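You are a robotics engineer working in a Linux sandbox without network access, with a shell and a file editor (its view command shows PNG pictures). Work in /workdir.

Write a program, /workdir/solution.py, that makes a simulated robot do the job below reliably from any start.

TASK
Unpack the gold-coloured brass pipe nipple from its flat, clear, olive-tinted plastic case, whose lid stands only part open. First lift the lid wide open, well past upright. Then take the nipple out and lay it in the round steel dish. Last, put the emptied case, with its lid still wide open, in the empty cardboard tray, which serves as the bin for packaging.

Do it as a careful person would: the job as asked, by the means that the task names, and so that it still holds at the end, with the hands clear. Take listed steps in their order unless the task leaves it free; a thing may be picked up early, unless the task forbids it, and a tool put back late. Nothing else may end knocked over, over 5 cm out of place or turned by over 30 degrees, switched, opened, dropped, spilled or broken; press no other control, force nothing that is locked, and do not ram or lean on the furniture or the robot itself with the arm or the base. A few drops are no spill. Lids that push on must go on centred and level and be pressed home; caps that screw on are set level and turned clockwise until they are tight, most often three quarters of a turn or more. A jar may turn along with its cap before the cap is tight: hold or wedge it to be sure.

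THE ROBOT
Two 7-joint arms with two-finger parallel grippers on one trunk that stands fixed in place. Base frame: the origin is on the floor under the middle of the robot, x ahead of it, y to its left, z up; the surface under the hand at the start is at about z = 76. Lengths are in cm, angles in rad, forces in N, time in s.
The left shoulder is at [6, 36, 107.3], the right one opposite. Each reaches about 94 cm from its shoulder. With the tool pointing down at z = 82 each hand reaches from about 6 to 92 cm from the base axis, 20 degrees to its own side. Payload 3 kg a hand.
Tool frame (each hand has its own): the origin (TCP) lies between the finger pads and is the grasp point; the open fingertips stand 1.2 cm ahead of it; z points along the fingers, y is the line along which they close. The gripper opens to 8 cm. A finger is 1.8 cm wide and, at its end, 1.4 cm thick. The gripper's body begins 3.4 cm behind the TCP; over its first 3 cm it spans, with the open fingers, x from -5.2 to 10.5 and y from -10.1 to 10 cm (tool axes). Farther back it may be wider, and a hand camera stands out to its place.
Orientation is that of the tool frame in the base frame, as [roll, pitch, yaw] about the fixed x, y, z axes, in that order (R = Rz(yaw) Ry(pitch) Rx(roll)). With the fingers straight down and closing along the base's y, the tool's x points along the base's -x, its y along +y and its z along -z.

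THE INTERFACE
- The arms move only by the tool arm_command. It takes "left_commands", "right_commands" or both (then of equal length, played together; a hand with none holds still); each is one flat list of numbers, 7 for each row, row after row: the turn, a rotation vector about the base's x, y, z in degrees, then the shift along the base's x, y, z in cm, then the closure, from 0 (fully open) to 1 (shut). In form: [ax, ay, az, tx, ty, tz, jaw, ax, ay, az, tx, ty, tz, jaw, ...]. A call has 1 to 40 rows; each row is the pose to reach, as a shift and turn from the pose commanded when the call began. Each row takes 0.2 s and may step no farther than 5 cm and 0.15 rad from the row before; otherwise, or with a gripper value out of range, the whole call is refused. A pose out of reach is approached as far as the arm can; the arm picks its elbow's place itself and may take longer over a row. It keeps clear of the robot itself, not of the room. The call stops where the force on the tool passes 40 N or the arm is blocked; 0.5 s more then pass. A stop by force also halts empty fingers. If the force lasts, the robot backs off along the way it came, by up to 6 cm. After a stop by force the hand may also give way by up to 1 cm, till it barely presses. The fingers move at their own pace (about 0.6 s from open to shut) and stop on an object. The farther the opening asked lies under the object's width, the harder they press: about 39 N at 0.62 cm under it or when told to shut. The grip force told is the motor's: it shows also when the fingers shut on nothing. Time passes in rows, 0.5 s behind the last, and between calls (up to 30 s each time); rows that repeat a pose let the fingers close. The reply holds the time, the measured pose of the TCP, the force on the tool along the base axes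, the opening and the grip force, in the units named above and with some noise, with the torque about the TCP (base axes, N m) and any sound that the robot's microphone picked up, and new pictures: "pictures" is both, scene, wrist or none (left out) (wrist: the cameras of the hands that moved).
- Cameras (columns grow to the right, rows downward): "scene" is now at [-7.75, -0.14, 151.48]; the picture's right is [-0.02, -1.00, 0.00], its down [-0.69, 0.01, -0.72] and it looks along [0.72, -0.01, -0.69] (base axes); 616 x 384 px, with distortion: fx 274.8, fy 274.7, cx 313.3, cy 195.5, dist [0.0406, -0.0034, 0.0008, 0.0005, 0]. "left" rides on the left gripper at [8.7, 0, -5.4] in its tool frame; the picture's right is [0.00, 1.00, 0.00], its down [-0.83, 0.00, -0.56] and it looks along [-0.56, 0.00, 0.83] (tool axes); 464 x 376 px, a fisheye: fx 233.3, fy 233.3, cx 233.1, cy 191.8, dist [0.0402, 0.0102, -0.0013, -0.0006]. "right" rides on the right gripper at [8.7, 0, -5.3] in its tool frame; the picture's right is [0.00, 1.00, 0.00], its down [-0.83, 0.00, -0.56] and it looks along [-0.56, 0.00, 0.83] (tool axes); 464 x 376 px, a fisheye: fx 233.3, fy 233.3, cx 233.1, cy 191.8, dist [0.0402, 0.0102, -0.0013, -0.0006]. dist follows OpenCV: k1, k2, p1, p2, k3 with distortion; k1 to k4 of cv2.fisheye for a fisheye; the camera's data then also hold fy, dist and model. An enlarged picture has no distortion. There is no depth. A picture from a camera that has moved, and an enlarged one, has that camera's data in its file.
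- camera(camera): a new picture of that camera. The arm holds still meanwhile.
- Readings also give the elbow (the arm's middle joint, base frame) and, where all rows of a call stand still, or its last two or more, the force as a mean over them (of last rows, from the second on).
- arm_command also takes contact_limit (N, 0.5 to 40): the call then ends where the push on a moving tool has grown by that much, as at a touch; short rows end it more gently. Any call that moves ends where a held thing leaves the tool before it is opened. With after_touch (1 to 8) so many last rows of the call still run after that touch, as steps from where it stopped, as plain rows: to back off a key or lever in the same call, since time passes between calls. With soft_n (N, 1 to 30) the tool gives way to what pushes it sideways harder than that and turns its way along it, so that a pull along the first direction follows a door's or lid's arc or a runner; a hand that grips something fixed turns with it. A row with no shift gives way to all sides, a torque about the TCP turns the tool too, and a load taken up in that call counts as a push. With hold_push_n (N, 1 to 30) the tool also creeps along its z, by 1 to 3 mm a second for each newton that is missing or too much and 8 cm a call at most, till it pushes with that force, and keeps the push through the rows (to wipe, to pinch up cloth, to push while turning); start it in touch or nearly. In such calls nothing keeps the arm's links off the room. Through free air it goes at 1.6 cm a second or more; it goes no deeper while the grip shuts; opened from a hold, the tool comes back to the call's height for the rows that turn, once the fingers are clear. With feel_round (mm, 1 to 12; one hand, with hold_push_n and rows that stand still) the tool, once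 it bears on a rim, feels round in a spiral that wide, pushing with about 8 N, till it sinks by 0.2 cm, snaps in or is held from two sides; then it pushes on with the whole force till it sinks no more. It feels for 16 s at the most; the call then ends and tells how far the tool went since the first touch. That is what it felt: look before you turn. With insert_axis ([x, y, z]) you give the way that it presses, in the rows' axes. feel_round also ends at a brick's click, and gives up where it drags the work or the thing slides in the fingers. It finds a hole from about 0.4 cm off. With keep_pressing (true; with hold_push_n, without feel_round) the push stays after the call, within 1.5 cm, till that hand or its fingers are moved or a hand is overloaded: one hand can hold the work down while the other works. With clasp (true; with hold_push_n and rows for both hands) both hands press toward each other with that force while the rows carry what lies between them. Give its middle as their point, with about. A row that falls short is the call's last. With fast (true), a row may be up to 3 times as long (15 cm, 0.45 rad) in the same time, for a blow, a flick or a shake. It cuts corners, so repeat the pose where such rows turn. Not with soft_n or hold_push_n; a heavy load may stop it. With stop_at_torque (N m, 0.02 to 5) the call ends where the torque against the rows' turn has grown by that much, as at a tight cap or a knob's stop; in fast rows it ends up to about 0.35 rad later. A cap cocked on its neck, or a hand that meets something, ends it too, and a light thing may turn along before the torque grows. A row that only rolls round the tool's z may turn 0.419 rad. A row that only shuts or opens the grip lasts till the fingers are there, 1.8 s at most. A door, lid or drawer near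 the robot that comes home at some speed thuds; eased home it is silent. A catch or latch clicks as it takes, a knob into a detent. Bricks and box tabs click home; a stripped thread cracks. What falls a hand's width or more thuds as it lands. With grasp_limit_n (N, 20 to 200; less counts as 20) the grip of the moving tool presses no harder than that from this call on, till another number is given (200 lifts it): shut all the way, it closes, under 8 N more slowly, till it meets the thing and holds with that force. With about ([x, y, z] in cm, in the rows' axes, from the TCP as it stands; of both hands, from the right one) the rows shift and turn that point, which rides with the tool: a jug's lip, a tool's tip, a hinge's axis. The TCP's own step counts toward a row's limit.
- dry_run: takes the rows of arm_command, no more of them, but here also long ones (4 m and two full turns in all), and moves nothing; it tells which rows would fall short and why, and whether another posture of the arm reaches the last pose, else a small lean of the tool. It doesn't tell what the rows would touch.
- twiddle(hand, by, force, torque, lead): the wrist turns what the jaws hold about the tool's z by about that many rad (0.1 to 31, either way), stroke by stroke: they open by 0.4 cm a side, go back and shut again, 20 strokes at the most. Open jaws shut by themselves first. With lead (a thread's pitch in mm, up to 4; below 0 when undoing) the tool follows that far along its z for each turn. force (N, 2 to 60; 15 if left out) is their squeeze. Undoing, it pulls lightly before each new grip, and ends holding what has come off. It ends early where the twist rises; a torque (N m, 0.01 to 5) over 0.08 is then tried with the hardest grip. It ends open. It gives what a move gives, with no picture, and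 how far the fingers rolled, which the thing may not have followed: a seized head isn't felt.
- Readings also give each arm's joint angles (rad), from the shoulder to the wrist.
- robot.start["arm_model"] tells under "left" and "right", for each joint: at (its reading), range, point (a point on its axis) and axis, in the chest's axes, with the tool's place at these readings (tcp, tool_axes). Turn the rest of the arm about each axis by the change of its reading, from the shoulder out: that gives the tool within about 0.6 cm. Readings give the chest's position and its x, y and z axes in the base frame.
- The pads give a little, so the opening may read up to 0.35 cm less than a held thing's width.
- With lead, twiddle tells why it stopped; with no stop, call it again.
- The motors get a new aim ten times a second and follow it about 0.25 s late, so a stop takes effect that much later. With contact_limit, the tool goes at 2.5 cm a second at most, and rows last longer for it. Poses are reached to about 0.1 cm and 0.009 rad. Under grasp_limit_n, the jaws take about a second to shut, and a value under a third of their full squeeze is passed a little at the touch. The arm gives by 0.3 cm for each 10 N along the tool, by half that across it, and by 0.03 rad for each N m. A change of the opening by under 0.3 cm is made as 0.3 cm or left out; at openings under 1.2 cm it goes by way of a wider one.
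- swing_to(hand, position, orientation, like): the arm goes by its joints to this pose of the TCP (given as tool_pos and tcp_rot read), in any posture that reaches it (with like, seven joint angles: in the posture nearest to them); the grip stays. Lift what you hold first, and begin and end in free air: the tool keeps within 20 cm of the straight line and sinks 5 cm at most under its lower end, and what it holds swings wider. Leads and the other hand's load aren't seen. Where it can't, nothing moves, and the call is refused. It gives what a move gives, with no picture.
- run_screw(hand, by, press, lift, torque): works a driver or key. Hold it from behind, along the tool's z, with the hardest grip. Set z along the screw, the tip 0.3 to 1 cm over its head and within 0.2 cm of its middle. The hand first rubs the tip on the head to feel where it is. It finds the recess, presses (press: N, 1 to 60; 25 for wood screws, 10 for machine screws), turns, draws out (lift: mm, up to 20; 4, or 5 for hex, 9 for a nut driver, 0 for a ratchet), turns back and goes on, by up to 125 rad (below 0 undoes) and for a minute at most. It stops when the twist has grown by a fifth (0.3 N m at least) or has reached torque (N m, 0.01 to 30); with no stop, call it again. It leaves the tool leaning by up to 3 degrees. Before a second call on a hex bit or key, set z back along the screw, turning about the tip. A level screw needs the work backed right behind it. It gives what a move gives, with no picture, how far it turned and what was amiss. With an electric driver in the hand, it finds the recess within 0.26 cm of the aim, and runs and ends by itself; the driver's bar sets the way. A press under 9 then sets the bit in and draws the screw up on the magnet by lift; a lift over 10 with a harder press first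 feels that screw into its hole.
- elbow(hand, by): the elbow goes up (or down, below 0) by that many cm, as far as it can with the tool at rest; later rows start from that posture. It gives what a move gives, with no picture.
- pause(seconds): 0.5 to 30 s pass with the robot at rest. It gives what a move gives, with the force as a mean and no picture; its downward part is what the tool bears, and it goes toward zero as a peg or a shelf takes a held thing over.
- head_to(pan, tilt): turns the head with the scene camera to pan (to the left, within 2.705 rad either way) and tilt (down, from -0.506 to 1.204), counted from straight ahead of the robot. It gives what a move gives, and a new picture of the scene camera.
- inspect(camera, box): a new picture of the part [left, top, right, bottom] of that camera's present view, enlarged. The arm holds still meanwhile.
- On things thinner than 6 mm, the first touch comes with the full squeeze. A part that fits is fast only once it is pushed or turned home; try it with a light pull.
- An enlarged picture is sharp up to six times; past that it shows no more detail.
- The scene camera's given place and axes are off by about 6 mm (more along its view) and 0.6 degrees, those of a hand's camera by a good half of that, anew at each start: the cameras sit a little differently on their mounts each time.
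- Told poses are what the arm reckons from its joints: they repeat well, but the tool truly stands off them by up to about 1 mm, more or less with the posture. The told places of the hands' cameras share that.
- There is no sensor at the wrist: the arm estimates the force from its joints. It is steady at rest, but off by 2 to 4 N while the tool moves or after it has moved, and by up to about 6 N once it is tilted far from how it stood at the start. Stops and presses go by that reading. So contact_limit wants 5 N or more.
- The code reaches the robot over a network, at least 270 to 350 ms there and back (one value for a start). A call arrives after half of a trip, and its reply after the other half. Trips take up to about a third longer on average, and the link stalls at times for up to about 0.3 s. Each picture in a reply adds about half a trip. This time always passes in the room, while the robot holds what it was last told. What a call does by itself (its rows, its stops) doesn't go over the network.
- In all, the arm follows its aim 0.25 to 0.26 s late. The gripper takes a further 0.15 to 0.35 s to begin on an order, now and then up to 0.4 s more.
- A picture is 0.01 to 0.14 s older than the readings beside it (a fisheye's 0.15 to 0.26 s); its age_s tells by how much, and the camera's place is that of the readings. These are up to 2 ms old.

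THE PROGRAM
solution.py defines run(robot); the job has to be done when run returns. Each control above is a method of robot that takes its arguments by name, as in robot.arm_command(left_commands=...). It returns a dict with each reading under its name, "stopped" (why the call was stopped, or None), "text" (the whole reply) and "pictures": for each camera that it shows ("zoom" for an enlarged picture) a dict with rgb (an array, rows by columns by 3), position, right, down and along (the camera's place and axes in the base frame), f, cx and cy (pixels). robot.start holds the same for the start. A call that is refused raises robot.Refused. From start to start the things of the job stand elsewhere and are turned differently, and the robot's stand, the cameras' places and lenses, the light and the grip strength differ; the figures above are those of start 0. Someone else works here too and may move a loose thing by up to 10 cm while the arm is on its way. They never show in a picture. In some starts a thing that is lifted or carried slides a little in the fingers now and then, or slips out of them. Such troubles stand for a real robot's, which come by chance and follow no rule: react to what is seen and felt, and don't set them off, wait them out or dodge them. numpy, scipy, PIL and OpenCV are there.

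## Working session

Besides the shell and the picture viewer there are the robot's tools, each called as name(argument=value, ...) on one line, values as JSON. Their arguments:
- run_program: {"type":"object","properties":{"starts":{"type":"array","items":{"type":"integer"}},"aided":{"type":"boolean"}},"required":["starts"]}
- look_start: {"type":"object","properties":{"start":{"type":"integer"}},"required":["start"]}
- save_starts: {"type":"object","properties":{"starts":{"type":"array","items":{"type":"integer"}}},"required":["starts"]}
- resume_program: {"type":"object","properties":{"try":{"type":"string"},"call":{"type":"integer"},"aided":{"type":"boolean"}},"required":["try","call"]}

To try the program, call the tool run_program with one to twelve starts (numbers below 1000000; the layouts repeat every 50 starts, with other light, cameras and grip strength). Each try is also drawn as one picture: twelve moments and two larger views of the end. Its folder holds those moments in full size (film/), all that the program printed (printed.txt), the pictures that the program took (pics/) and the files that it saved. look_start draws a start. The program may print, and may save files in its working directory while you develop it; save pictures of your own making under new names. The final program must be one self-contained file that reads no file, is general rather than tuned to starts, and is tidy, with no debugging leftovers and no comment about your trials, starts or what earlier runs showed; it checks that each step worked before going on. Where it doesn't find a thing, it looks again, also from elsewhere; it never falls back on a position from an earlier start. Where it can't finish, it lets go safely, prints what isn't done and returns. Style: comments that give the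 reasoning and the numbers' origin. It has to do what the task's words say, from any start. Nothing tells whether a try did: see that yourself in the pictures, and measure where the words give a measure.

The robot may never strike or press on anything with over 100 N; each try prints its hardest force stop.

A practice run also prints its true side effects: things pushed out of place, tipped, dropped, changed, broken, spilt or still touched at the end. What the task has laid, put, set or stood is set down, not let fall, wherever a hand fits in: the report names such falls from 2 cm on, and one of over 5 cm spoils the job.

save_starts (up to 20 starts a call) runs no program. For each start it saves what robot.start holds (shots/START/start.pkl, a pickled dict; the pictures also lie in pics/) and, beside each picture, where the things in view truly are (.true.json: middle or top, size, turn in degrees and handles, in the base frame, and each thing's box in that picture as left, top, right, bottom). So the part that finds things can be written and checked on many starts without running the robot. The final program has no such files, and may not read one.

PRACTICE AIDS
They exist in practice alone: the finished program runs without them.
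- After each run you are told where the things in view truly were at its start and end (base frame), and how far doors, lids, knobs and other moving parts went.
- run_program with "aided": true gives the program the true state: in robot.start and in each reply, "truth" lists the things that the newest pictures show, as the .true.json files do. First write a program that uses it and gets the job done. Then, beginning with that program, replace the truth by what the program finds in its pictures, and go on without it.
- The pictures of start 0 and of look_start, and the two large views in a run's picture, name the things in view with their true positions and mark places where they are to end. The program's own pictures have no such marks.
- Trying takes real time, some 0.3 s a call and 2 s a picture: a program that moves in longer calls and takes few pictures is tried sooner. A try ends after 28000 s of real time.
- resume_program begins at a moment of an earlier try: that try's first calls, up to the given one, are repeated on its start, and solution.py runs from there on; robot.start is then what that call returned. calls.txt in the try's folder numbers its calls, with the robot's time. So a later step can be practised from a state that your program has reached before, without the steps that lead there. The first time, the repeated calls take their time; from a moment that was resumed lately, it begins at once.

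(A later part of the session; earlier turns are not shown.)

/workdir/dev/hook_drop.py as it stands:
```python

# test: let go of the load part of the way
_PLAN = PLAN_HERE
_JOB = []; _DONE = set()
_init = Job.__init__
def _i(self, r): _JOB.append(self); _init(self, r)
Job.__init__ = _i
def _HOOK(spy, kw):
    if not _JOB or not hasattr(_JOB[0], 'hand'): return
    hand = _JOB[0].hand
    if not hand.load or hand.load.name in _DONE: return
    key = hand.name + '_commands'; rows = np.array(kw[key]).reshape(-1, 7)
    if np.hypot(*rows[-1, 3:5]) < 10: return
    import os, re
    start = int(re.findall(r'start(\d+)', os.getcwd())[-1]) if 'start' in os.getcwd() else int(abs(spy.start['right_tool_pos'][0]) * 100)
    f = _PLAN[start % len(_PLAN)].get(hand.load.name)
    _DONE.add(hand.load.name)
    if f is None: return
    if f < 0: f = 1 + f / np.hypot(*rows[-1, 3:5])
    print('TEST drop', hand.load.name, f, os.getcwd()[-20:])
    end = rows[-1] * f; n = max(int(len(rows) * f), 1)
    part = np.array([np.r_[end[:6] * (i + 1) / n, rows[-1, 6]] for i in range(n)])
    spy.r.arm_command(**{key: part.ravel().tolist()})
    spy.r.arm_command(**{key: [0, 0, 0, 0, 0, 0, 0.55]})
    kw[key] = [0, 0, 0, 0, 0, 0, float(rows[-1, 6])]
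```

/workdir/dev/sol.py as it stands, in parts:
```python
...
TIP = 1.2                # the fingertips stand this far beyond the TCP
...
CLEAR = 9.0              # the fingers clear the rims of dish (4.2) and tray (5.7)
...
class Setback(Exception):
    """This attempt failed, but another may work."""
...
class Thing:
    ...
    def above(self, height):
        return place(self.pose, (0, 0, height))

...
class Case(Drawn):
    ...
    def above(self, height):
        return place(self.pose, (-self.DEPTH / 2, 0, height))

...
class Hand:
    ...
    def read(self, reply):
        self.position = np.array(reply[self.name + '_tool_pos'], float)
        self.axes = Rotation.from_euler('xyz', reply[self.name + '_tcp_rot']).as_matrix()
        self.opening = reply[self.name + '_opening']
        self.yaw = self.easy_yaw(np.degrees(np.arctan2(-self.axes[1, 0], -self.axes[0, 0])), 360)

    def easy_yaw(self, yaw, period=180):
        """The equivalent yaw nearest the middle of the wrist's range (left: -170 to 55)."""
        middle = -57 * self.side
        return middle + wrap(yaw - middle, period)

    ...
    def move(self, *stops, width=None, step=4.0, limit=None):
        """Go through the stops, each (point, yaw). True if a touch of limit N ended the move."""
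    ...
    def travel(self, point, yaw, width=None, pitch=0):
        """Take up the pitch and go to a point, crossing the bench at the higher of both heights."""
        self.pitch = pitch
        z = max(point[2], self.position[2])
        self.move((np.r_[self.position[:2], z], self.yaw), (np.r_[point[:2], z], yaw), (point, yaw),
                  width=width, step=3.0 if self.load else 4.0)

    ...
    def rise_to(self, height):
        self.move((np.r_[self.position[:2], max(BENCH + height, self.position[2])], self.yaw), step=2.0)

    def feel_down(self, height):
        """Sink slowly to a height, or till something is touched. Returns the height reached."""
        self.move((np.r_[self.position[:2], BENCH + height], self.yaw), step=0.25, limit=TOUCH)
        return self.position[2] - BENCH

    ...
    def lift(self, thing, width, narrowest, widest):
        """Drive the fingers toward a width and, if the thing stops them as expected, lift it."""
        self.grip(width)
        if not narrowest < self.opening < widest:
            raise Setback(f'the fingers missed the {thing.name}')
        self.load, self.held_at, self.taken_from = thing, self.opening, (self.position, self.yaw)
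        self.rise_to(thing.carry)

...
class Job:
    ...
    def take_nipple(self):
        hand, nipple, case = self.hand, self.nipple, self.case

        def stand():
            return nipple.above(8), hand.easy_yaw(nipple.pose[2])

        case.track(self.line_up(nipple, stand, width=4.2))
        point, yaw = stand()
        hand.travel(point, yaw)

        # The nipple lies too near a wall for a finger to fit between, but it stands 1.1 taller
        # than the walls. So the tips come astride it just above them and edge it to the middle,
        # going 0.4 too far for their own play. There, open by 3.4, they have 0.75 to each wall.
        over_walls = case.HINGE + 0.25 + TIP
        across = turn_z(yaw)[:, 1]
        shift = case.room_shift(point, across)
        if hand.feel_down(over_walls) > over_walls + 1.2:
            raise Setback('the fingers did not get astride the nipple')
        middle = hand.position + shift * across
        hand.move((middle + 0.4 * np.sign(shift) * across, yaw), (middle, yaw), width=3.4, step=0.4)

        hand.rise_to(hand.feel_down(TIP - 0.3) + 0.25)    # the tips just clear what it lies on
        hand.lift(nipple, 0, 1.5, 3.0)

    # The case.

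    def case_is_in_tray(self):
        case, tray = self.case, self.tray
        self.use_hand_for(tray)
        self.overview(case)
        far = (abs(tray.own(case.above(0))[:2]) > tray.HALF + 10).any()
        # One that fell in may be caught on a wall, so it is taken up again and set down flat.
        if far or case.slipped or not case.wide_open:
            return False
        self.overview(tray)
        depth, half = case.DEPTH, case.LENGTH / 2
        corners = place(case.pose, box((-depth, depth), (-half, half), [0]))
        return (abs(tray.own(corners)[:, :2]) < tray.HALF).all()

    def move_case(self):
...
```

run_program(starts=[115,116,117,118,119], aided=true)

```text
start 115: the program ran to its end; ended at 130 s after 61 calls; force stops 0; side effects: pipe nipple was let fall 4 cm into its place; picture: runs/018_start115/film.png
truly, at the start (base frame, cm): clear pliers case lid middle [48.3, -5.0, 81.6], turned to 71.0 degrees (shut 0.0, open 170.0); pipe nipple middle [46.7, -5.1, 77.4], turned -90.0 degrees; dish top [46.5, 30.6, 77.4], turned -58.0 degrees; clear pliers case middle [44.8, -5.4, 76.7], turned -180.0 degrees; sold tray top [45.0, -38.0, 76.5], turned 0.0 degrees; steel bench block middle [62.0, 25.0, 77.1], turned -90.0 degrees; loose impact socket middle [61.0, 39.0, 78.8], turned -90.0 degrees; machinist riser block middle [73.0, 25.0, 77.1], turned -90.0 degrees; spray bottle trigger middle [89.3, 37.0, 98.5], turned to -0.0 degrees (shut 0.0, open 20.0); chrome socket middle [70.0, 39.0, 78.0], turned -90.0 degrees; wire brush middle [70.0, 12.0, 78.0], turned 0.0 degrees; steel parts dish middle [46.5, 30.6, 78.1], turned -58.0 degrees; coin middle [58.0, -24.0, 76.1], turned -90.0 degrees; greasy socket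 middle [78.0, 39.0, 78.5], turned -90.0 degrees; sold tray middle [45.0, -38.0, 78.9], turned 0.0 degrees; lapping plate middle [85.0, 25.0, 76.7], turned -90.0 degrees
truly, at the end (base frame, cm): clear pliers case lid middle [48.8, -38.0, 77.9], turned to 170.0 degrees (shut 0.0, open 170.0); pipe nipple middle [44.7, 29.2, 78.6], turned -20.0 degrees; dish top [46.5, 30.6, 77.4], turned -58.0 degrees; clear pliers case middle [40.5, -38.4, 77.1], turned 180.0 degrees; sold tray top [45.0, -38.0, 76.5], turned 0.0 degrees; sold tray middle [45.0, -38.0, 78.8], turned 0.0 degrees; loose impact socket middle [61.0, 39.0, 78.8], turned -90.0 degrees; steel parts dish middle [46.5, 30.6, 78.1], turned -58.0 degrees; lot ticket middle [63.0, -33.0, 76.0], turned -90.0 degrees; chrome socket middle [70.0, 39.0, 78.0], turned -90.0 degrees; steel bench block middle [62.0, 25.0, 77.1], turned -90.0 degrees; oily rag middle [61.9, -58.3, 76.1], its own corners [[50.1, -46.3, 76.1], [50.0, -70.1, 76.1], [73.3, -70.6, 76.1], [74.0, -46.6, 76.1]], 100% lying open; pliers handle middle [70.6, 50.3, 77.0], turned to 0.8 degrees (shut 0.0, open 32.0); flat screwdriver middle [69.5, 59.0, 77.6], turned 0.0 degrees; combination pliers middle [69.4, 52.6, 76.9], turned 0.0 degrees; steel flat bar middle [40.0, -62.0, 76.4], turned -90.0 degrees
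truly, parts that move: clear pliers case lid turns from 0 (shut) to 170 (open) degrees: 71 at the start, 71 to 170 on the way, 170 at the end; spray bottle trigger turns from 0 (shut) to 20 (open) degrees: -0 at the start, -0 to -0 on the way, -0 at the end; pliers handle turns from 0 (shut) to 32 (open) degrees: 0.8 at the start, 0.8 to 1.2 on the way, 0.8 at the end; oil sprayer trigger turns from 0 (shut) to 20 (open) degrees: -0 at the start, -0 to -0 on the way, -0 at the end
TEST drop nipple 0.9014762077090667 ir/runs/018_start115
While trying to lay the nipple in the dish: the nipple slipped from the fingers.
Done: the nipple lies in the dish and the open case in the tray.

start 116: the program ran to its end; ended at 142 s after 67 calls; force stops 0; side effects: pipe nipple was let fall 4 cm into its place; picture: runs/018_start116/film.png
truly, at the start (base frame, cm): clear pliers case lid middle [48.3, 0.0, 81.6], turned to 71.0 degrees (shut 0.0, open 170.0); pipe nipple middle [46.7, -0.1, 77.4], turned -90.0 degrees; dish top [41.5, 26.1, 77.4], turned 74.0 degrees; clear pliers case middle [44.8, -0.4, 76.7], turned -180.0 degrees; sold tray top [45.0, -33.0, 76.5], turned 0.0 degrees; steel bench block middle [62.0, 30.0, 77.1], turned -90.0 degrees; loose impact socket middle [61.0, 44.0, 78.8], turned -90.0 degrees; machinist riser block middle [73.0, 30.0, 77.1], turned -90.0 degrees; steel parts dish middle [41.5, 26.1, 78.1], turned 74.0 degrees; lot ticket middle [63.0, -28.0, 76.0], turned -90.0 degrees; wire brush middle [70.0, 17.0, 78.0], turned 0.0 degrees; chrome socket middle [70.0, 44.0, 78.0], turned -90.0 degrees; coin middle [58.0, -19.0, 76.1], turned -90.0 degrees; sold tray middle [45.0, -33.0, 78.9], turned 0.0 degrees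; spray bottle trigger middle [89.3, 42.0, 98.5], turned to -0.0 degrees (shut 0.0, open 20.0); rubber stamp middle [81.0, -23.0, 79.9], turned -90.0 degrees
truly, at the end (base frame, cm): clear pliers case lid middle [49.3, -33.3, 77.9], turned to 170.0 degrees (shut 0.0, open 170.0); pipe nipple middle [38.4, 25.9, 78.6], turned -109.0 degrees; dish top [41.5, 26.1, 77.4], turned 74.0 degrees; clear pliers case middle [41.1, -33.6, 77.2], turned 179.0 degrees; sold tray top [45.0, -33.0, 76.5], turned 0.0 degrees; loose impact socket middle [61.0, 44.0, 78.8], turned -90.0 degrees; sold tray middle [45.0, -33.0, 78.8], turned 0.0 degrees; steel bench block middle [62.0, 30.0, 77.1], turned -90.0 degrees; steel parts dish middle [41.5, 26.1, 78.1], turned 74.0 degrees; chrome socket middle [70.0, 44.0, 78.0], turned -90.0 degrees; lot ticket middle [63.0, -28.0, 76.0], turned -90.0 degrees; oily rag middle [61.9, -53.3, 76.1], its own corners [[50.1, -41.3, 76.1], [50.0, -65.1, 76.1], [73.3, -65.6, 76.1], [74.0, -41.6, 76.1]], 100% lying open; steel flat bar middle [40.0, -57.0, 76.4], turned -90.0 degrees; machinist riser block middle [73.0, 30.0, 77.1], turned -90.0 degrees; pliers handle middle [70.6, 55.3, 77.0], turned to 0.8 degrees (shut 0.0, open 32.0); greasy socket middle [78.0, 44.0, 78.5], turned -90.0 degrees
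truly, parts that move: clear pliers case lid turns from 0 (shut) to 170 (open) degrees: 71 at the start, 71 to 170 on the way, 170 at the end; spray bottle trigger turns from 0 (shut) to 20 (open) degrees: -0 at the start, -0 to -0 on the way, -0 at the end; pliers handle turns from 0 (shut) to 32 (open) degrees: 0.8 at the start, 0.8 to 1.2 on the way, 0.8 at the end; oil sprayer trigger turns from 0 (shut) to 20 (open) degrees: -0 at the start, -0 to -0 on the way, -0 at the end
TEST drop nipple 0.8161477662862284 ir/runs/018_start116
While trying to lay the nipple in the dish: the nipple slipped from the fingers.
Done: the nipple lies in the dish and the open case in the tray.

start 117: the program ran to its end; ended at 250 s after 112 calls; force stops 0; side effects: none; picture: runs/018_start117/film.png
truly, at the start (base frame, cm): clear pliers case lid middle [53.3, 5.0, 81.6], turned to 71.0 degrees (shut 0.0, open 170.0); pipe nipple middle [51.7, 4.9, 77.4], turned -90.0 degrees; dish top [45.6, 27.4, 77.4], turned 109.0 degrees; clear pliers case middle [49.8, 4.6, 76.7], turned -180.0 degrees; sold tray top [50.0, -28.0, 76.5], turned 0.0 degrees; steel parts dish middle [45.6, 27.4, 78.1], turned 109.0 degrees; steel bench block middle [67.0, 35.0, 77.1], turned -90.0 degrees; sold tray middle [50.0, -28.0, 78.9], turned 0.0 degrees; lot ticket middle [68.0, -23.0, 76.0], turned -90.0 degrees; wire brush middle [75.0, 22.0, 78.0], turned 0.0 degrees; loose impact socket middle [66.0, 49.0, 78.8], turned -90.0 degrees; rubber stamp middle [86.0, -18.0, 79.9], turned -90.0 degrees; machinist riser block middle [78.0, 35.0, 77.1], turned -90.0 degrees; ink pad middle [87.0, -31.0, 76.8], turned -90.0 degrees; oily rag middle [66.9, -48.3, 76.1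], its own corners [[55.1, -36.3, 76.1], [55.0, -60.1, 76.1], [78.3, -60.6, 76.1], [79.0, -36.6, 76.1]], 100% lying open; microfibre cloth middle [76.2, 1.8, 76.3], its own corners [[64.8, 13.6, 76.3], [64.3, -8.9, 76.3], [86.9, -9.5, 76.3], [87.4, 12.9, 76.4]], 100% lying open
truly, at the end (base frame, cm): clear pliers case lid middle [54.2, -28.0, 77.9], turned to 170.0 degrees (shut 0.0, open 170.0); pipe nipple middle [46.1, 28.6, 78.6], turned -123.0 degrees; dish top [45.6, 27.4, 77.4], turned 111.0 degrees; clear pliers case middle [45.9, -28.4, 77.2], turned -180.0 degrees; sold tray top [50.0, -28.0, 76.5], turned 0.0 degrees; sold tray middle [50.0, -28.0, 78.8], turned 0.0 degrees; steel parts dish middle [45.6, 27.4, 78.1], turned 111.0 degrees; steel flat bar middle [45.0, -52.0, 76.4], turned -90.0 degrees; loose impact socket middle [66.0, 49.0, 78.8], turned -90.0 degrees; steel bench block middle [67.0, 35.0, 77.1], turned -90.0 degrees; oily rag middle [66.9, -48.3, 76.1], its own corners [[55.1, -36.3, 76.1], [55.0, -60.1, 76.1], [78.3, -60.6, 76.1], [79.0, -36.6, 76.1]], 100% lying open; oil sprayer trigger middle [62.3, -73.0, 98.5], turned to -0.0 degrees (shut 0.0, open 20.0); chrome socket middle [75.0, 49.0, 78.0], turned -90.0 degrees; lot ticket middle [68.0, -23.0, 76.0], turned -90.0 degrees; machinist riser block middle [78.0, 35.0, 77.1], turned -90.0 degrees; vice jaw middle [37.5, -71.0, 83.0], slid to 0.0 (shut 0.0, open 8.0)
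truly, parts that move: clear pliers case lid turns from 0 (shut) to 170 (open) degrees: 71 at the start, 71 to 170 on the way, 170 at the end; pliers handle turns from 0 (shut) to 32 (open) degrees: 0.8 at the start, 0.8 to 1.2 on the way, 0.8 at the end; oil sprayer trigger turns from 0 (shut) to 20 (open) degrees: -0 at the start, -0 to -0 on the way, -0 at the end; vice jaw slides from 0 (shut) to 80 (open) mm: 0 at the start, 0 to 0 on the way, 0 at the end
TEST drop nipple 0.7162738375643295 ir/runs/018_start117
While trying to lay the nipple in the dish: the nipple slipped from the fingers.
While trying to lay the nipple in the dish: the fingers did not get astride the nipple.
While trying to lay the nipple in the dish: the fingers did not get astride the nipple.
Done: the nipple lies in the dish and the open case in the tray.

start 118: the program ran to its end; ended at 169 s after 80 calls; force stops 0; side effects: none; picture: runs/018_start118/film.png
truly, at the start (base frame, cm): clear pliers case lid middle [53.3, -5.0, 81.6], turned to 71.0 degrees (shut 0.0, open 170.0); pipe nipple middle [51.7, -5.1, 77.4], turned -90.0 degrees; dish top [50.7, 39.8, 77.4], turned 8.0 degrees; clear pliers case middle [49.8, -5.4, 76.7], turned -180.0 degrees; sold tray top [50.0, -38.0, 76.5], turned 0.0 degrees; sold tray middle [50.0, -38.0, 78.9], turned 0.0 degrees; steel bench block middle [67.0, 25.0, 77.1], turned -90.0 degrees; lot ticket middle [68.0, -33.0, 76.0], turned -90.0 degrees; loose impact socket middle [66.0, 39.0, 78.8], turned -90.0 degrees; steel parts dish middle [50.7, 39.8, 78.1], turned 8.0 degrees; wire brush middle [75.0, 12.0, 78.0], turned 0.0 degrees; machinist riser block middle [78.0, 25.0, 77.1], turned -90.0 degrees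; chrome socket middle [75.0, 39.0, 78.0], turned -90.0 degrees
truly, at the end (base frame, cm): clear pliers case lid middle [54.4, -38.6, 77.9], turned to 170.0 degrees (shut 0.0, open 170.0); pipe nipple middle [50.9, 41.0, 78.6], turned -93.0 degrees; dish top [50.7, 39.8, 77.4], turned 8.0 degrees; clear pliers case middle [46.1, -38.7, 77.2], turned 178.0 degrees; sold tray top [50.0, -38.0, 76.5], turned 0.0 degrees; sold tray middle [50.0, -38.0, 78.8], turned 0.0 degrees; steel parts dish middle [50.7, 39.8, 78.1], turned 8.0 degrees; loose impact socket middle [66.0, 39.0, 78.8], turned -90.0 degrees; lot ticket middle [68.0, -33.0, 76.0], turned -90.0 degrees; steel bench block middle [67.0, 25.0, 77.1], turned -90.0 degrees; steel flat bar middle [45.0, -62.0, 76.4], turned -90.0 degrees; chrome socket middle [75.0, 39.0, 78.0], turned -90.0 degrees; oily rag middle [66.9, -58.3, 76.1], its own corners [[55.1, -46.3, 76.1], [55.0, -70.1, 76.1], [78.3, -70.6, 76.1], [79.0, -46.6, 76.1]], 100% lying open; flat screwdriver middle [74.5, 59.0, 77.6], turned 0.0 degrees; pliers handle middle [75.6, 50.3, 77.0], turned to 0.8 degrees (shut 0.0, open 32.0); combination pliers middle [74.4, 52.6, 76.9], turned 0.0 degrees
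truly, parts that move: clear pliers case lid turns from 0 (shut) to 170 (open) degrees: 71 at the start, 71 to 170 on the way, 170 at the end; pliers handle turns from 0 (shut) to 32 (open) degrees: 0.8 at the start, 0.8 to 1.2 on the way, 0.8 at the end
TEST drop nipple 0.8298653207856053 ir/runs/018_start118
While trying to lay the nipple in the dish: the nipple slipped from the fingers.
Done: the nipple lies in the dish and the open case in the tray.

start 119: the program ran to its end; ended at 159 s after 67 calls; force stops 0; side effects: none; picture: runs/018_start119/film.png
truly, at the start (base frame, cm): clear pliers case lid middle [58.3, -5.0, 81.6], turned to 71.0 degrees (shut 0.0, open 170.0); pipe nipple middle [56.7, -5.1, 77.4], turned -90.0 degrees; dish top [50.1, 20.7, 77.4], turned 56.0 degrees; clear pliers case middle [54.8, -5.4, 76.7], turned -180.0 degrees; sold tray top [55.0, -38.0, 76.5], turned 0.0 degrees; sold tray middle [55.0, -38.0, 78.9], turned 0.0 degrees; steel parts dish middle [50.1, 20.7, 78.1], turned 56.0 degrees; lot ticket middle [73.0, -33.0, 76.0], turned -90.0 degrees; steel bench block middle [72.0, 25.0, 77.1], turned -90.0 degrees; steel flat bar middle [50.0, -62.0, 76.4], turned -90.0 degrees; oily rag middle [71.9, -58.3, 76.1], its own corners [[60.1, -46.3, 76.1], [60.0, -70.1, 76.1], [83.3, -70.6, 76.1], [84.0, -46.6, 76.1]], 100% lying open; wire brush middle [80.0, 12.0, 78.0], turned 0.0 degrees; loose impact socket middle [71.0, 39.0, 78.8], turned -90.0 degrees; machinist riser block middle [83.0, 25.0, 77.1], turned -90.0 degrees; rubber stamp middle [91.0, -28.0, 79.9], turned -90.0 degrees; ink pad middle [92.0, -41.0, 76.8], turned -90.0 degrees
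truly, at the end (base frame, cm): clear pliers case lid middle [63.1, -5.0, 77.5], turned to 168.6 degrees (shut 0.0, open 170.0); pipe nipple middle [52.3, 12.3, 77.2], turned -145.0 degrees; dish top [50.0, 20.7, 77.4], turned 57.0 degrees; clear pliers case middle [54.8, -5.4, 76.7], turned -180.0 degrees; sold tray top [55.0, -38.0, 76.5], turned 0.0 degrees; sold tray middle [55.0, -38.0, 78.9], turned 0.0 degrees; loose impact socket middle [71.0, 39.0, 78.8], turned -90.0 degrees; steel parts dish middle [50.0, 20.7, 78.1], turned 57.0 degrees; steel flat bar middle [50.0, -62.0, 76.4], turned -90.0 degrees; lot ticket middle [73.0, -33.0, 76.0], turned -90.0 degrees; steel bench block middle [72.0, 25.0, 77.1], turned -90.0 degrees; chrome socket middle [80.0, 39.0, 78.0], turned -90.0 degrees; oily rag middle [71.9, -58.3, 76.1], its own corners [[60.1, -46.3, 76.1], [60.0, -70.1, 76.1], [83.3, -70.6, 76.1], [84.0, -46.6, 76.1]], 100% lying open; flat screwdriver middle [79.5, 59.0, 77.6], turned 0.0 degrees; pliers handle middle [80.6, 50.3, 77.0], turned to 0.8 degrees (shut 0.0, open 32.0); combination pliers middle [79.4, 52.6, 76.9], turned 0.0 degrees
truly, parts that move: clear pliers case lid turns from 0 (shut) to 170 (open) degrees: 71 at the start, 71 to 168.6 on the way, 168.6 at the end; pliers handle turns from 0 (shut) to 32 (open) degrees: 0.8 at the start, 0.8 to 1.2 on the way, 0.8 at the end
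TEST drop nipple 0.6674046975621024 ir/runs/018_start119
While trying to lay the nipple in the dish: the nipple slipped from the fingers.
While trying to lay the nipple in the dish: the fingers did not get astride the nipple.
While trying to lay the nipple in the dish: the fingers did not get astride the nipple.
While trying to lay the nipple in the dish: the fingers did not get astride the nipple.
While trying to lay the nipple in the dish: the fingers did not get astride the nipple.
Stopped: 5 attempts failed.
Not done: lay the nipple in the dish; put the open case in the tray.
```

```bash
cd /workdir && grep -n "lim 7.0" runs/018_start119/trace.txt | cut -c1-130 | tail -5; python - <<'E'
s=open('dev/sol.py').read()
def rep(a,b,n=1):
    global s
    assert s.count(a)==n,(a,s.count(a))
    s=s.replace(a,b)
rep('''            raise Setback('the fingers did not get astride the nipple')
''','''            self.draw_nipple_from_dish_wall()
            raise Setback('the fingers did not get astride the nipple')
''')
rep('''        hand.lift(nipple, 0, 1.5, 3.0)

''','''        hand.lift(nipple, 0, 1.5, 3.0)

    def draw_nipple_from_dish_wall(self):
        """If it has fallen beside that wall, on either side, draw it away under shut fingertips."""
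        hand, nipple = self.hand, self.nipple
        outward = nipple.above(0) - self.dish.above(0)
        gap = np.linalg.norm(outward) - self.dish.RIM[0]
        if abs(gap) < 4:    # the open fingers reach 3.5 to each side
            away = np.sign(gap) * outward / np.linalg.norm(outward)
            yaw = hand.easy_yaw(np.degrees(np.arctan2(away[1], away[0])))
            hand.rise_to(CLEAR)
            hand.travel(nipple.above(7) + 0.3 * away, yaw, width=0)
            hand.feel_down(TIP + 1.5)
            pressed = hand.position - (0, 0, 0.2)    # the arm gives that much under 7 N
            hand.move((pressed, yaw), (pressed + 3 * away, yaw), step=0.4)

''')
open('dev/sol.py','w').write(s)
E
(cat dev/sol.py dev/debug_tail.py; sed "s/PLAN_HERE/[dict(nipple=f) for f in (-8.3,-9.7,-6.3,-5.6,-9)]/" dev/hook_drop.py) > solution.py
```

```text
32:57.2 left rows 8 lim 7.0 -> [55.01, -4.81, 77.44] yaw -90 op 3.4 F [0.2, 0.3, 1.5] stopped in row 8 (left hand): the force on t
47:84.4 left rows 21 lim 7.0 -> [52.15, 12.12, 81.42] yaw 32 op 4.19 F [0.2, -0.3, 4.1] stopped in row 14 (left hand): the force o
56:106.6 left rows 21 lim 7.0 -> [52.23, 12.13, 81.43] yaw 33 op 4.21 F [1.0, 0.5, 1.3] stopped in row 14 (left hand): the force o
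65:129.2 left rows 21 lim 7.0 -> [52.13, 12.06, 81.42] yaw 32 op 4.21 F [0.0, 2.2, 2.5] stopped in row 14 (left hand): the force o
74:151.3 left rows 21 lim 7.0 -> [52.16, 12.06, 81.43] yaw 32 op 4.21 F [-0.5, 1.3, 2.5] stopped in row 13 (left hand): the force 
```

run_program(starts=[117,119,120,121,123], aided=true)

```text
start 117: the program ran to its end; ended at 215 s after 101 calls; force stops 1, the hardest at 40 N; side effects: f pipe nipple was dropped, not set down; pipe nipple was let fall 9 cm into its place; picture: runs/019_start117/film.png
truly, at the start (base frame, cm): clear pliers case lid middle [53.3, 5.0, 81.6], turned to 71.0 degrees (shut 0.0, open 170.0); pipe nipple middle [51.7, 4.9, 77.4], turned -90.0 degrees; dish top [45.6, 27.4, 77.4], turned 109.0 degrees; clear pliers case middle [49.8, 4.6, 76.7], turned -180.0 degrees; sold tray top [50.0, -28.0, 76.5], turned 0.0 degrees; steel parts dish middle [45.6, 27.4, 78.1], turned 109.0 degrees; steel bench block middle [67.0, 35.0, 77.1], turned -90.0 degrees; sold tray middle [50.0, -28.0, 78.9], turned 0.0 degrees; lot ticket middle [68.0, -23.0, 76.0], turned -90.0 degrees; wire brush middle [75.0, 22.0, 78.0], turned 0.0 degrees; loose impact socket middle [66.0, 49.0, 78.8], turned -90.0 degrees; rubber stamp middle [86.0, -18.0, 79.9], turned -90.0 degrees; machinist riser block middle [78.0, 35.0, 77.1], turned -90.0 degrees; ink pad middle [87.0, -31.0, 76.8], turned -90.0 degrees; oily rag middle [66.9, -48.3, 76.1], its own corners [[55.1, -36.3, 76.1], [55.0, -60.1, 76.1], [78.3, -60.6, 76.1], [79.0, -36.6, 76.1]], 100% lying open; microfibre cloth middle [76.2, 1.8, 76.3], its own corners [[64.8, 13.6, 76.3], [64.3, -8.9, 76.3], [86.9, -9.5, 76.3], [87.4, 12.9, 76.4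]], 100% lying open
truly, at the end (base frame, cm): clear pliers case lid middle [54.0, -28.1, 77.9], turned to 170.0 degrees (shut 0.0, open 170.0); pipe nipple middle [45.4, 27.2, 78.6], turned -140.0 degrees; dish top [45.6, 27.4, 77.4], turned 109.0 degrees; clear pliers case middle [45.7, -28.5, 77.2], turned 180.0 degrees; sold tray top [50.0, -28.0, 76.5], turned 0.0 degrees; sold tray middle [50.0, -28.0, 78.8], turned 0.0 degrees; steel parts dish middle [45.6, 27.4, 78.1], turned 109.0 degrees; steel flat bar middle [45.0, -52.0, 76.4], turned -90.0 degrees; loose impact socket middle [66.0, 49.0, 78.8], turned -90.0 degrees; steel bench block middle [67.0, 35.0, 77.1], turned -90.0 degrees; oily rag middle [66.9, -48.3, 76.1], its own corners [[55.1, -36.3, 76.1], [55.0, -60.1, 76.1], [78.3, -60.6, 76.1], [79.0, -36.6, 76.1]], 100% lying open; oil sprayer trigger middle [62.3, -73.0, 98.5], turned to -0.0 degrees (shut 0.0, open 20.0); chrome socket middle [75.0, 49.0, 78.0], turned -90.0 degrees; lot ticket middle [68.0, -23.0, 76.0], turned -90.0 degrees; machinist riser block middle [78.0, 35.0, 77.1], turned -90.0 degrees; vice jaw middle [37.5, -71.0, 83.0], slid to 0.0 (shut 0.0, open 8.0)
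truly, parts that move: clear pliers case lid turns from 0 (shut) to 170 (open) degrees: 71 at the start, 71 to 170 on the way, 170 at the end; pliers handle turns from 0 (shut) to 32 (open) degrees: 0.8 at the start, 0.8 to 1.2 on the way, 0.8 at the end; oil sprayer trigger turns from 0 (shut) to 20 (open) degrees: -0 at the start, -0 to -0 on the way, -0 at the end; vice jaw slides from 0 (shut) to 80 (open) mm: 0 at the start, 0 to 0 on the way, 0 at the end
TEST drop nipple 0.7151919979981989 ir/runs/019_start117
While trying to lay the nipple in the dish: the left hand could not reach its goal.
While trying to lay the nipple in the dish: the fingers missed the nipple.
Done: the nipple lies in the dish and the open case in the tray.

start 119: the program ran to its end; ended at 223 s after 100 calls; force stops 2, the hardest at 40 N; side effects: none; picture: runs/019_start119/film.png
truly, at the start (base frame, cm): clear pliers case lid middle [58.3, -5.0, 81.6], turned to 71.0 degrees (shut 0.0, open 170.0); pipe nipple middle [56.7, -5.1, 77.4], turned -90.0 degrees; dish top [50.1, 20.7, 77.4], turned 56.0 degrees; clear pliers case middle [54.8, -5.4, 76.7], turned -180.0 degrees; sold tray top [55.0, -38.0, 76.5], turned 0.0 degrees; sold tray middle [55.0, -38.0, 78.9], turned 0.0 degrees; steel parts dish middle [50.1, 20.7, 78.1], turned 56.0 degrees; lot ticket middle [73.0, -33.0, 76.0], turned -90.0 degrees; steel bench block middle [72.0, 25.0, 77.1], turned -90.0 degrees; steel flat bar middle [50.0, -62.0, 76.4], turned -90.0 degrees; oily rag middle [71.9, -58.3, 76.1], its own corners [[60.1, -46.3, 76.1], [60.0, -70.1, 76.1], [83.3, -70.6, 76.1], [84.0, -46.6, 76.1]], 100% lying open; wire brush middle [80.0, 12.0, 78.0], turned 0.0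 degrees; loose impact socket middle [71.0, 39.0, 78.8], turned -90.0 degrees; machinist riser block middle [83.0, 25.0, 77.1], turned -90.0 degrees; rubber stamp middle [91.0, -28.0, 79.9], turned -90.0 degrees; ink pad middle [92.0, -41.0, 76.8], turned -90.0 degrees
truly, at the end (base frame, cm): clear pliers case lid middle [59.3, -37.9, 77.9], turned to 170.0 degrees (shut 0.0, open 170.0); pipe nipple middle [50.3, 20.7, 78.6], turned -148.0 degrees; dish top [50.1, 20.7, 77.4], turned 56.0 degrees; clear pliers case middle [51.0, -38.2, 77.2], turned 179.0 degrees; sold tray top [55.0, -38.0, 76.5], turned 0.0 degrees; sold tray middle [55.0, -38.0, 78.8], turned 0.0 degrees; loose impact socket middle [71.0, 39.0, 78.8], turned -90.0 degrees; steel parts dish middle [50.1, 20.7, 78.1], turned 56.0 degrees; steel flat bar middle [50.0, -62.0, 76.4], turned -90.0 degrees; coin middle [68.0, -24.0, 76.1], turned -90.0 degrees; lot ticket middle [73.0, -33.0, 76.0], turned -90.0 degrees; steel bench block middle [72.0, 25.0, 77.1], turned -90.0 degrees; chrome socket middle [80.0, 39.0, 78.0], turned -90.0 degrees; oily rag middle [71.9, -58.3, 76.1], its own corners [[60.1, -46.3, 76.1], [60.0, -70.1, 76.1], [83.3, -70.6, 76.1], [84.0, -46.6, 76.1]], 100% lying open; flat screwdriver middle [79.5, 59.0, 77.6], turned 0.0 degrees; pliers handle middle [80.6, 50.3, 77.0], turned to 0.8 degrees (shut 0.0, open 32.0)
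truly, parts that move: clear pliers case lid turns from 0 (shut) to 170 (open) degrees: 71 at the start, 71 to 170 on the way, 170 at the end; pliers handle turns from 0 (shut) to 32 (open) degrees: 0.8 at the start, 0.8 to 1.2 on the way, 0.8 at the end
TEST drop nipple 0.6687722440497754 ir/runs/019_start119
While trying to lay the nipple in the dish: the nipple slipped from the fingers.
While trying to lay the nipple in the dish: the left hand was stopped: stopped in row 5 (left hand): the force on the tool passed its limit at 40 N (the readings are from after the stop); the commanded pose is now the measured one.
While trying to lay the nipple in the dish: the left hand was stopped: stopped in row 7 (left hand): the force on the tool passed its limit at 40 N (the readings are from after the stop); the commanded pose is now the measured one.
Done: the nipple lies in the dish and the open case in the tray.

start 120: the program ran to its end; ended at 175 s after 80 calls; force stops 0; side effects: none; picture: runs/019_start120/film.png
truly, at the start (base frame, cm): clear pliers case lid middle [58.3, 0.0, 81.6], turned to 71.0 degrees (shut 0.0, open 170.0); pipe nipple middle [56.7, -0.1, 77.4], turned -90.0 degrees; dish top [52.6, 36.6, 77.4], turned -52.0 degrees; clear pliers case middle [54.8, -0.4, 76.7], turned -180.0 degrees; sold tray top [55.0, -33.0, 76.5], turned 0.0 degrees; sold tray middle [55.0, -33.0, 78.9], turned 0.0 degrees; steel parts dish middle [52.6, 36.6, 78.1], turned -52.0 degrees; lot ticket middle [73.0, -28.0, 76.0], turned -90.0 degrees; steel bench block middle [72.0, 30.0, 77.1], turned -90.0 degrees; microfibre cloth middle [81.2, -3.2, 76.3], its own corners [[69.8, 8.6, 76.3], [69.3, -13.8, 76.3], [91.9, -14.5, 76.3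], [92.4, 7.9, 76.4]], 100% lying open; loose impact socket middle [71.0, 44.0, 78.8], turned -90.0 degrees; rubber stamp middle [91.0, -23.0, 79.9], turned -90.0 degrees; wire brush middle [80.0, 17.0, 78.0], turned 0.0 degrees; machinist riser block middle [83.0, 30.0, 77.1], turned -90.0 degrees; chrome socket middle [80.0, 44.0, 78.0], turned -90.0 degrees; ink pad middle [92.0, -36.0, 76.8], turned -90.0 degrees
truly, at the end (base frame, cm): clear pliers case lid middle [58.7, -33.4, 77.9], turned to 170.0 degrees (shut 0.0, open 170.0); pipe nipple middle [52.5, 36.9, 78.6], turned -71.0 degrees; dish top [52.6, 36.6, 77.4], turned -52.0 degrees; clear pliers case middle [50.4, -33.5, 77.1], turned 178.0 degrees; sold tray top [55.0, -33.0, 76.5], turned 0.0 degrees; steel parts dish middle [52.6, 36.6, 78.1], turned -52.0 degrees; sold tray middle [55.0, -33.0, 78.8], turned 0.0 degrees; steel flat bar middle [50.0, -57.0, 76.4], turned -90.0 degrees; loose impact socket middle [71.0, 44.0, 78.8], turned -90.0 degrees; steel bench block middle [72.0, 30.0, 77.1], turned -90.0 degrees; oily rag middle [72.0, -53.3, 76.1], its own corners [[60.1, -41.3, 76.1], [60.0, -65.1, 76.1], [83.4, -65.6, 76.1], [84.0, -41.6, 76.1]], 100% lying open; lot ticket middle [73.0, -28.0, 76.0], turned -90.0 degrees; chrome socket middle [80.0, 44.0, 78.0], turned -90.0 degrees; oil sprayer trigger middle [67.3, -78.0, 98.5], turned to -0.0 degrees (shut 0.0, open 20.0); vice jaw middle [42.6, -76.0, 83.0], slid to 0.0 (shut 0.0, open 8.0); flat screwdriver middle [79.5, 64.0, 77.6], turned 0.0 degrees
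truly, parts that move: clear pliers case lid turns from 0 (shut) to 170 (open) degrees: 71 at the start, 71 to 170 on the way, 170 at the end; pliers handle turns from 0 (shut) to 32 (open) degrees: 0.8 at the start, 0.8 to 1.2 on the way, 0.8 at the end; vice jaw slides from 0 (shut) to 80 (open) mm: 0 at the start, 0 to 0 on the way, 0 at the end; oil sprayer trigger turns from 0 (shut) to 20 (open) degrees: -0 at the start, -0 to -0 on the way, -0 at the end
TEST drop nipple 0.77957005562769 ir/runs/019_start120
While trying to lay the nipple in the dish: the nipple slipped from the fingers.
Done: the nipple lies in the dish and the open case in the tray.

start 121: the program ran to its end; ended at 490 s after 273 calls; force stops 1, the hardest at 40 N; side effects: dish was pushed out of place; picture: runs/019_start121/film.png
truly, at the start (base frame, cm): clear pliers case lid middle [58.3, 5.0, 81.6], turned to 71.0 degrees (shut 0.0, open 170.0); pipe nipple middle [56.7, 4.9, 77.4], turned -90.0 degrees; dish top [54.9, 44.0, 77.4], turned 75.0 degrees; clear pliers case middle [54.8, 4.6, 76.7], turned -180.0 degrees; sold tray top [55.0, -28.0, 76.5], turned 0.0 degrees; lot ticket middle [73.0, -23.0, 76.0], turned -90.0 degrees; sold tray middle [55.0, -28.0, 78.9], turned 0.0 degrees; steel parts dish middle [54.9, 44.0, 78.1], turned 75.0 degrees; rubber stamp middle [91.0, -18.0, 79.9], turned -90.0 degrees; steel bench block middle [72.0, 35.0, 77.1], turned -90.0 degrees; ink pad middle [92.0, -31.0, 76.8], turned -90.0 degrees; oily rag middle [71.9, -48.3, 76.1], its own corners [[60.1, -36.3, 76.1], [60.0, -60.1, 76.1], [83.3, -60.6, 76.1], [84.0, -36.6, 76.1]], 100% lying open; microfibre cloth middle [81.2, 1.8, 76.3], its own corners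 [[69.8, 13.6, 76.3], [69.3, -8.9, 76.3], [91.9, -9.5, 76.3], [92.4, 12.9, 76.4]], 100% lying open; loose impact socket middle [71.0, 49.0, 78.8], turned -90.0 degrees
truly, at the end (base frame, cm): clear pliers case lid middle [63.1, 5.0, 77.5], turned to 168.8 degrees (shut 0.0, open 170.0); pipe nipple middle [54.9, 30.2, 77.2], turned 176.0 degrees; dish top [55.5, 35.0, 78.5], turned 78.0 degrees; clear pliers case middle [54.8, 4.6, 76.7], turned -180.0 degrees; sold tray top [55.0, -28.0, 76.5], turned 0.0 degrees; steel parts dish middle [55.5, 35.2, 79.2], turned 78.0 degrees; sold tray middle [55.0, -28.0, 78.9], turned 0.0 degrees; steel flat bar middle [50.0, -52.0, 76.4], turned -90.0 degrees; loose impact socket middle [71.0, 49.0, 78.8], turned -90.0 degrees; steel bench block middle [72.0, 35.0, 77.1], turned -90.0 degrees; oily rag middle [71.9, -48.3, 76.1], its own corners [[60.1, -36.3, 76.1], [60.0, -60.1, 76.1], [83.3, -60.6, 76.1], [84.0, -36.6, 76.1]], 100% lying open; oil sprayer trigger middle [67.3, -73.0, 98.5], turned to -0.0 degrees (shut 0.0, open 20.0); vice jaw middle [42.5, -71.0, 83.0], slid to 0.0 (shut 0.0, open 8.0); lot ticket middle [73.0, -23.0, 76.0], turned -90.0 degrees; chrome socket middle [80.0, 49.0, 78.0], turned -90.0 degrees; vice screw bar middle [35.1, -71.0, 80.6], turned to 0.0 degrees (shut 0.0, open 200.0)
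truly, parts that move: clear pliers case lid turns from 0 (shut) to 170 (open) degrees: 71 at the start, 71 to 168.8 on the way, 168.8 at the end; vice jaw slides from 0 (shut) to 80 (open) mm: 0 at the start, 0 to 0 on the way, 0 at the end; vice screw bar turns from 0 (shut) to 200 (open) degrees: 0 at the start, 0 to 0 on the way, 0 at the end; oil sprayer trigger turns from 0 (shut) to 20 (open) degrees: -0 at the start, -0 to -0 on the way, -0 at the end; pliers handle turns from 0 (shut) to 32 (open) degrees: 1.2 at the start, 0.8 to 1.2 on the way, 0.8 at the end
TEST drop nipple 0.7450659342413954 ir/runs/019_start121
While trying to lay the nipple in the dish: the nipple slipped from the fingers.
While trying to lay the nipple in the dish: the fingers missed the nipple.
While trying to lay the nipple in the dish: the fingers missed the nipple.
While trying to lay the nipple in the dish: the nipple was not seen twice in the same place.
While trying to lay the nipple in the dish: the nipple was not seen twice in the same place.
While trying to lay the nipple in the dish: the nipple was not seen twice in the same place.
Stopped: 5 attempts failed.
Not done: lay the nipple in the dish; put the open case in the tray.

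start 123: the program ran to its end; ended at 136 s after 63 calls; force stops 0; side effects: none; picture: runs/019_start123/film.png
truly, at the start (base frame, cm): clear pliers case lid middle [53.3, 5.0, 81.6], turned to 71.0 degrees (shut 0.0, open 170.0); pipe nipple middle [51.7, 4.9, 77.4], turned -90.0 degrees; dish top [48.2, 53.8, 77.4], turned 111.0 degrees; clear pliers case middle [49.8, 4.6, 76.7], turned -180.0 degrees; sold tray top [50.0, -28.0, 76.5], turned 0.0 degrees; steel bench block middle [67.0, 35.0, 77.1], turned -90.0 degrees; lot ticket middle [68.0, -23.0, 76.0], turned -90.0 degrees; loose impact socket middle [66.0, 49.0, 78.8], turned -90.0 degrees; wire brush middle [75.0, 22.0, 78.0], turned 0.0 degrees; microfibre cloth middle [76.2, 1.8, 76.3], its own corners [[64.8, 13.6, 76.3], [64.3, -8.8, 76.3], [86.9, -9.5, 76.3], [87.4, 12.9, 76.4]], 100% lying open; steel parts dish middle [48.2, 53.8, 78.1], turned 111.0 degrees; rubber stamp middle [86.0, -18.0, 79.9], turned -90.0 degrees; machinist riser block middle [78.0, 35.0, 77.1], turned -90.0 degrees; sold tray middle [50.0, -28.0, 78.9], turned 0.0 degrees; chrome socket middle [75.0, 49.0, 78.0], turned -90.0 degrees; ink pad middle [87.0, -31.0, 76.8], turned -90.0 degrees
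truly, at the end (base frame, cm): clear pliers case lid middle [54.5, -28.2, 77.9], turned to 170.0 degrees (shut 0.0, open 170.0); pipe nipple middle [48.1, 51.9, 78.6], turned -95.0 degrees; dish top [48.2, 53.8, 77.4], turned 111.0 degrees; clear pliers case middle [46.2, -28.4, 77.2], turned 179.0 degrees; sold tray top [50.0, -28.0, 76.5], turned 0.0 degrees; sold tray middle [50.0, -28.0, 78.8], turned 0.0 degrees; steel parts dish middle [48.2, 53.8, 78.1], turned 111.0 degrees; steel flat bar middle [45.0, -52.0, 76.4], turned -90.0 degrees; loose impact socket middle [66.0, 49.0, 78.8], turned -90.0 degrees; steel bench block middle [67.0, 35.0, 77.1], turned -90.0 degrees; oily rag middle [67.0, -48.3, 76.1], its own corners [[55.1, -36.3, 76.1], [55.0, -60.1, 76.1], [78.4, -60.6, 76.1], [79.0, -36.6, 76.1]], 100% lying open; oil sprayer trigger middle [62.3, -73.0, 98.5], turned to -0.0 degrees (shut 0.0, open 20.0); chrome socket middle [75.0, 49.0, 78.0], turned -90.0 degrees; lot ticket middle [68.0, -23.0, 76.0], turned -90.0 degrees; machinist riser block middle [78.0, 35.0, 77.1], turned -90.0 degrees; vice jaw middle [37.6, -71.0, 83.0], slid to 0.0 (shut 0.0, open 8.0)
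truly, parts that move: clear pliers case lid turns from 0 (shut) to 170 (open) degrees: 71 at the start, 71 to 170 on the way, 170 at the end; pliers handle turns from 0 (shut) to 32 (open) degrees: 0.8 at the start, 0.8 to 1.2 on the way, 0.8 at the end; vice jaw slides from 0 (shut) to 80 (open) mm: 0 at the start, 0 to 0 on the way, 0 at the end; oil sprayer trigger turns from 0 (shut) to 20 (open) degrees: -0 at the start, -0 to -0 on the way, -0 at the end; vice screw bar turns from 0 (shut) to 200 (open) degrees: 0 at the start, 0 to 0 on the way, 0 at the end
TEST drop nipple 0.8843913514406347 ir/runs/019_start123
While trying to lay the nipple in the dish: the nipple slipped from the fingers.
Done: the nipple lies in the dish and the open case in the tray.
```

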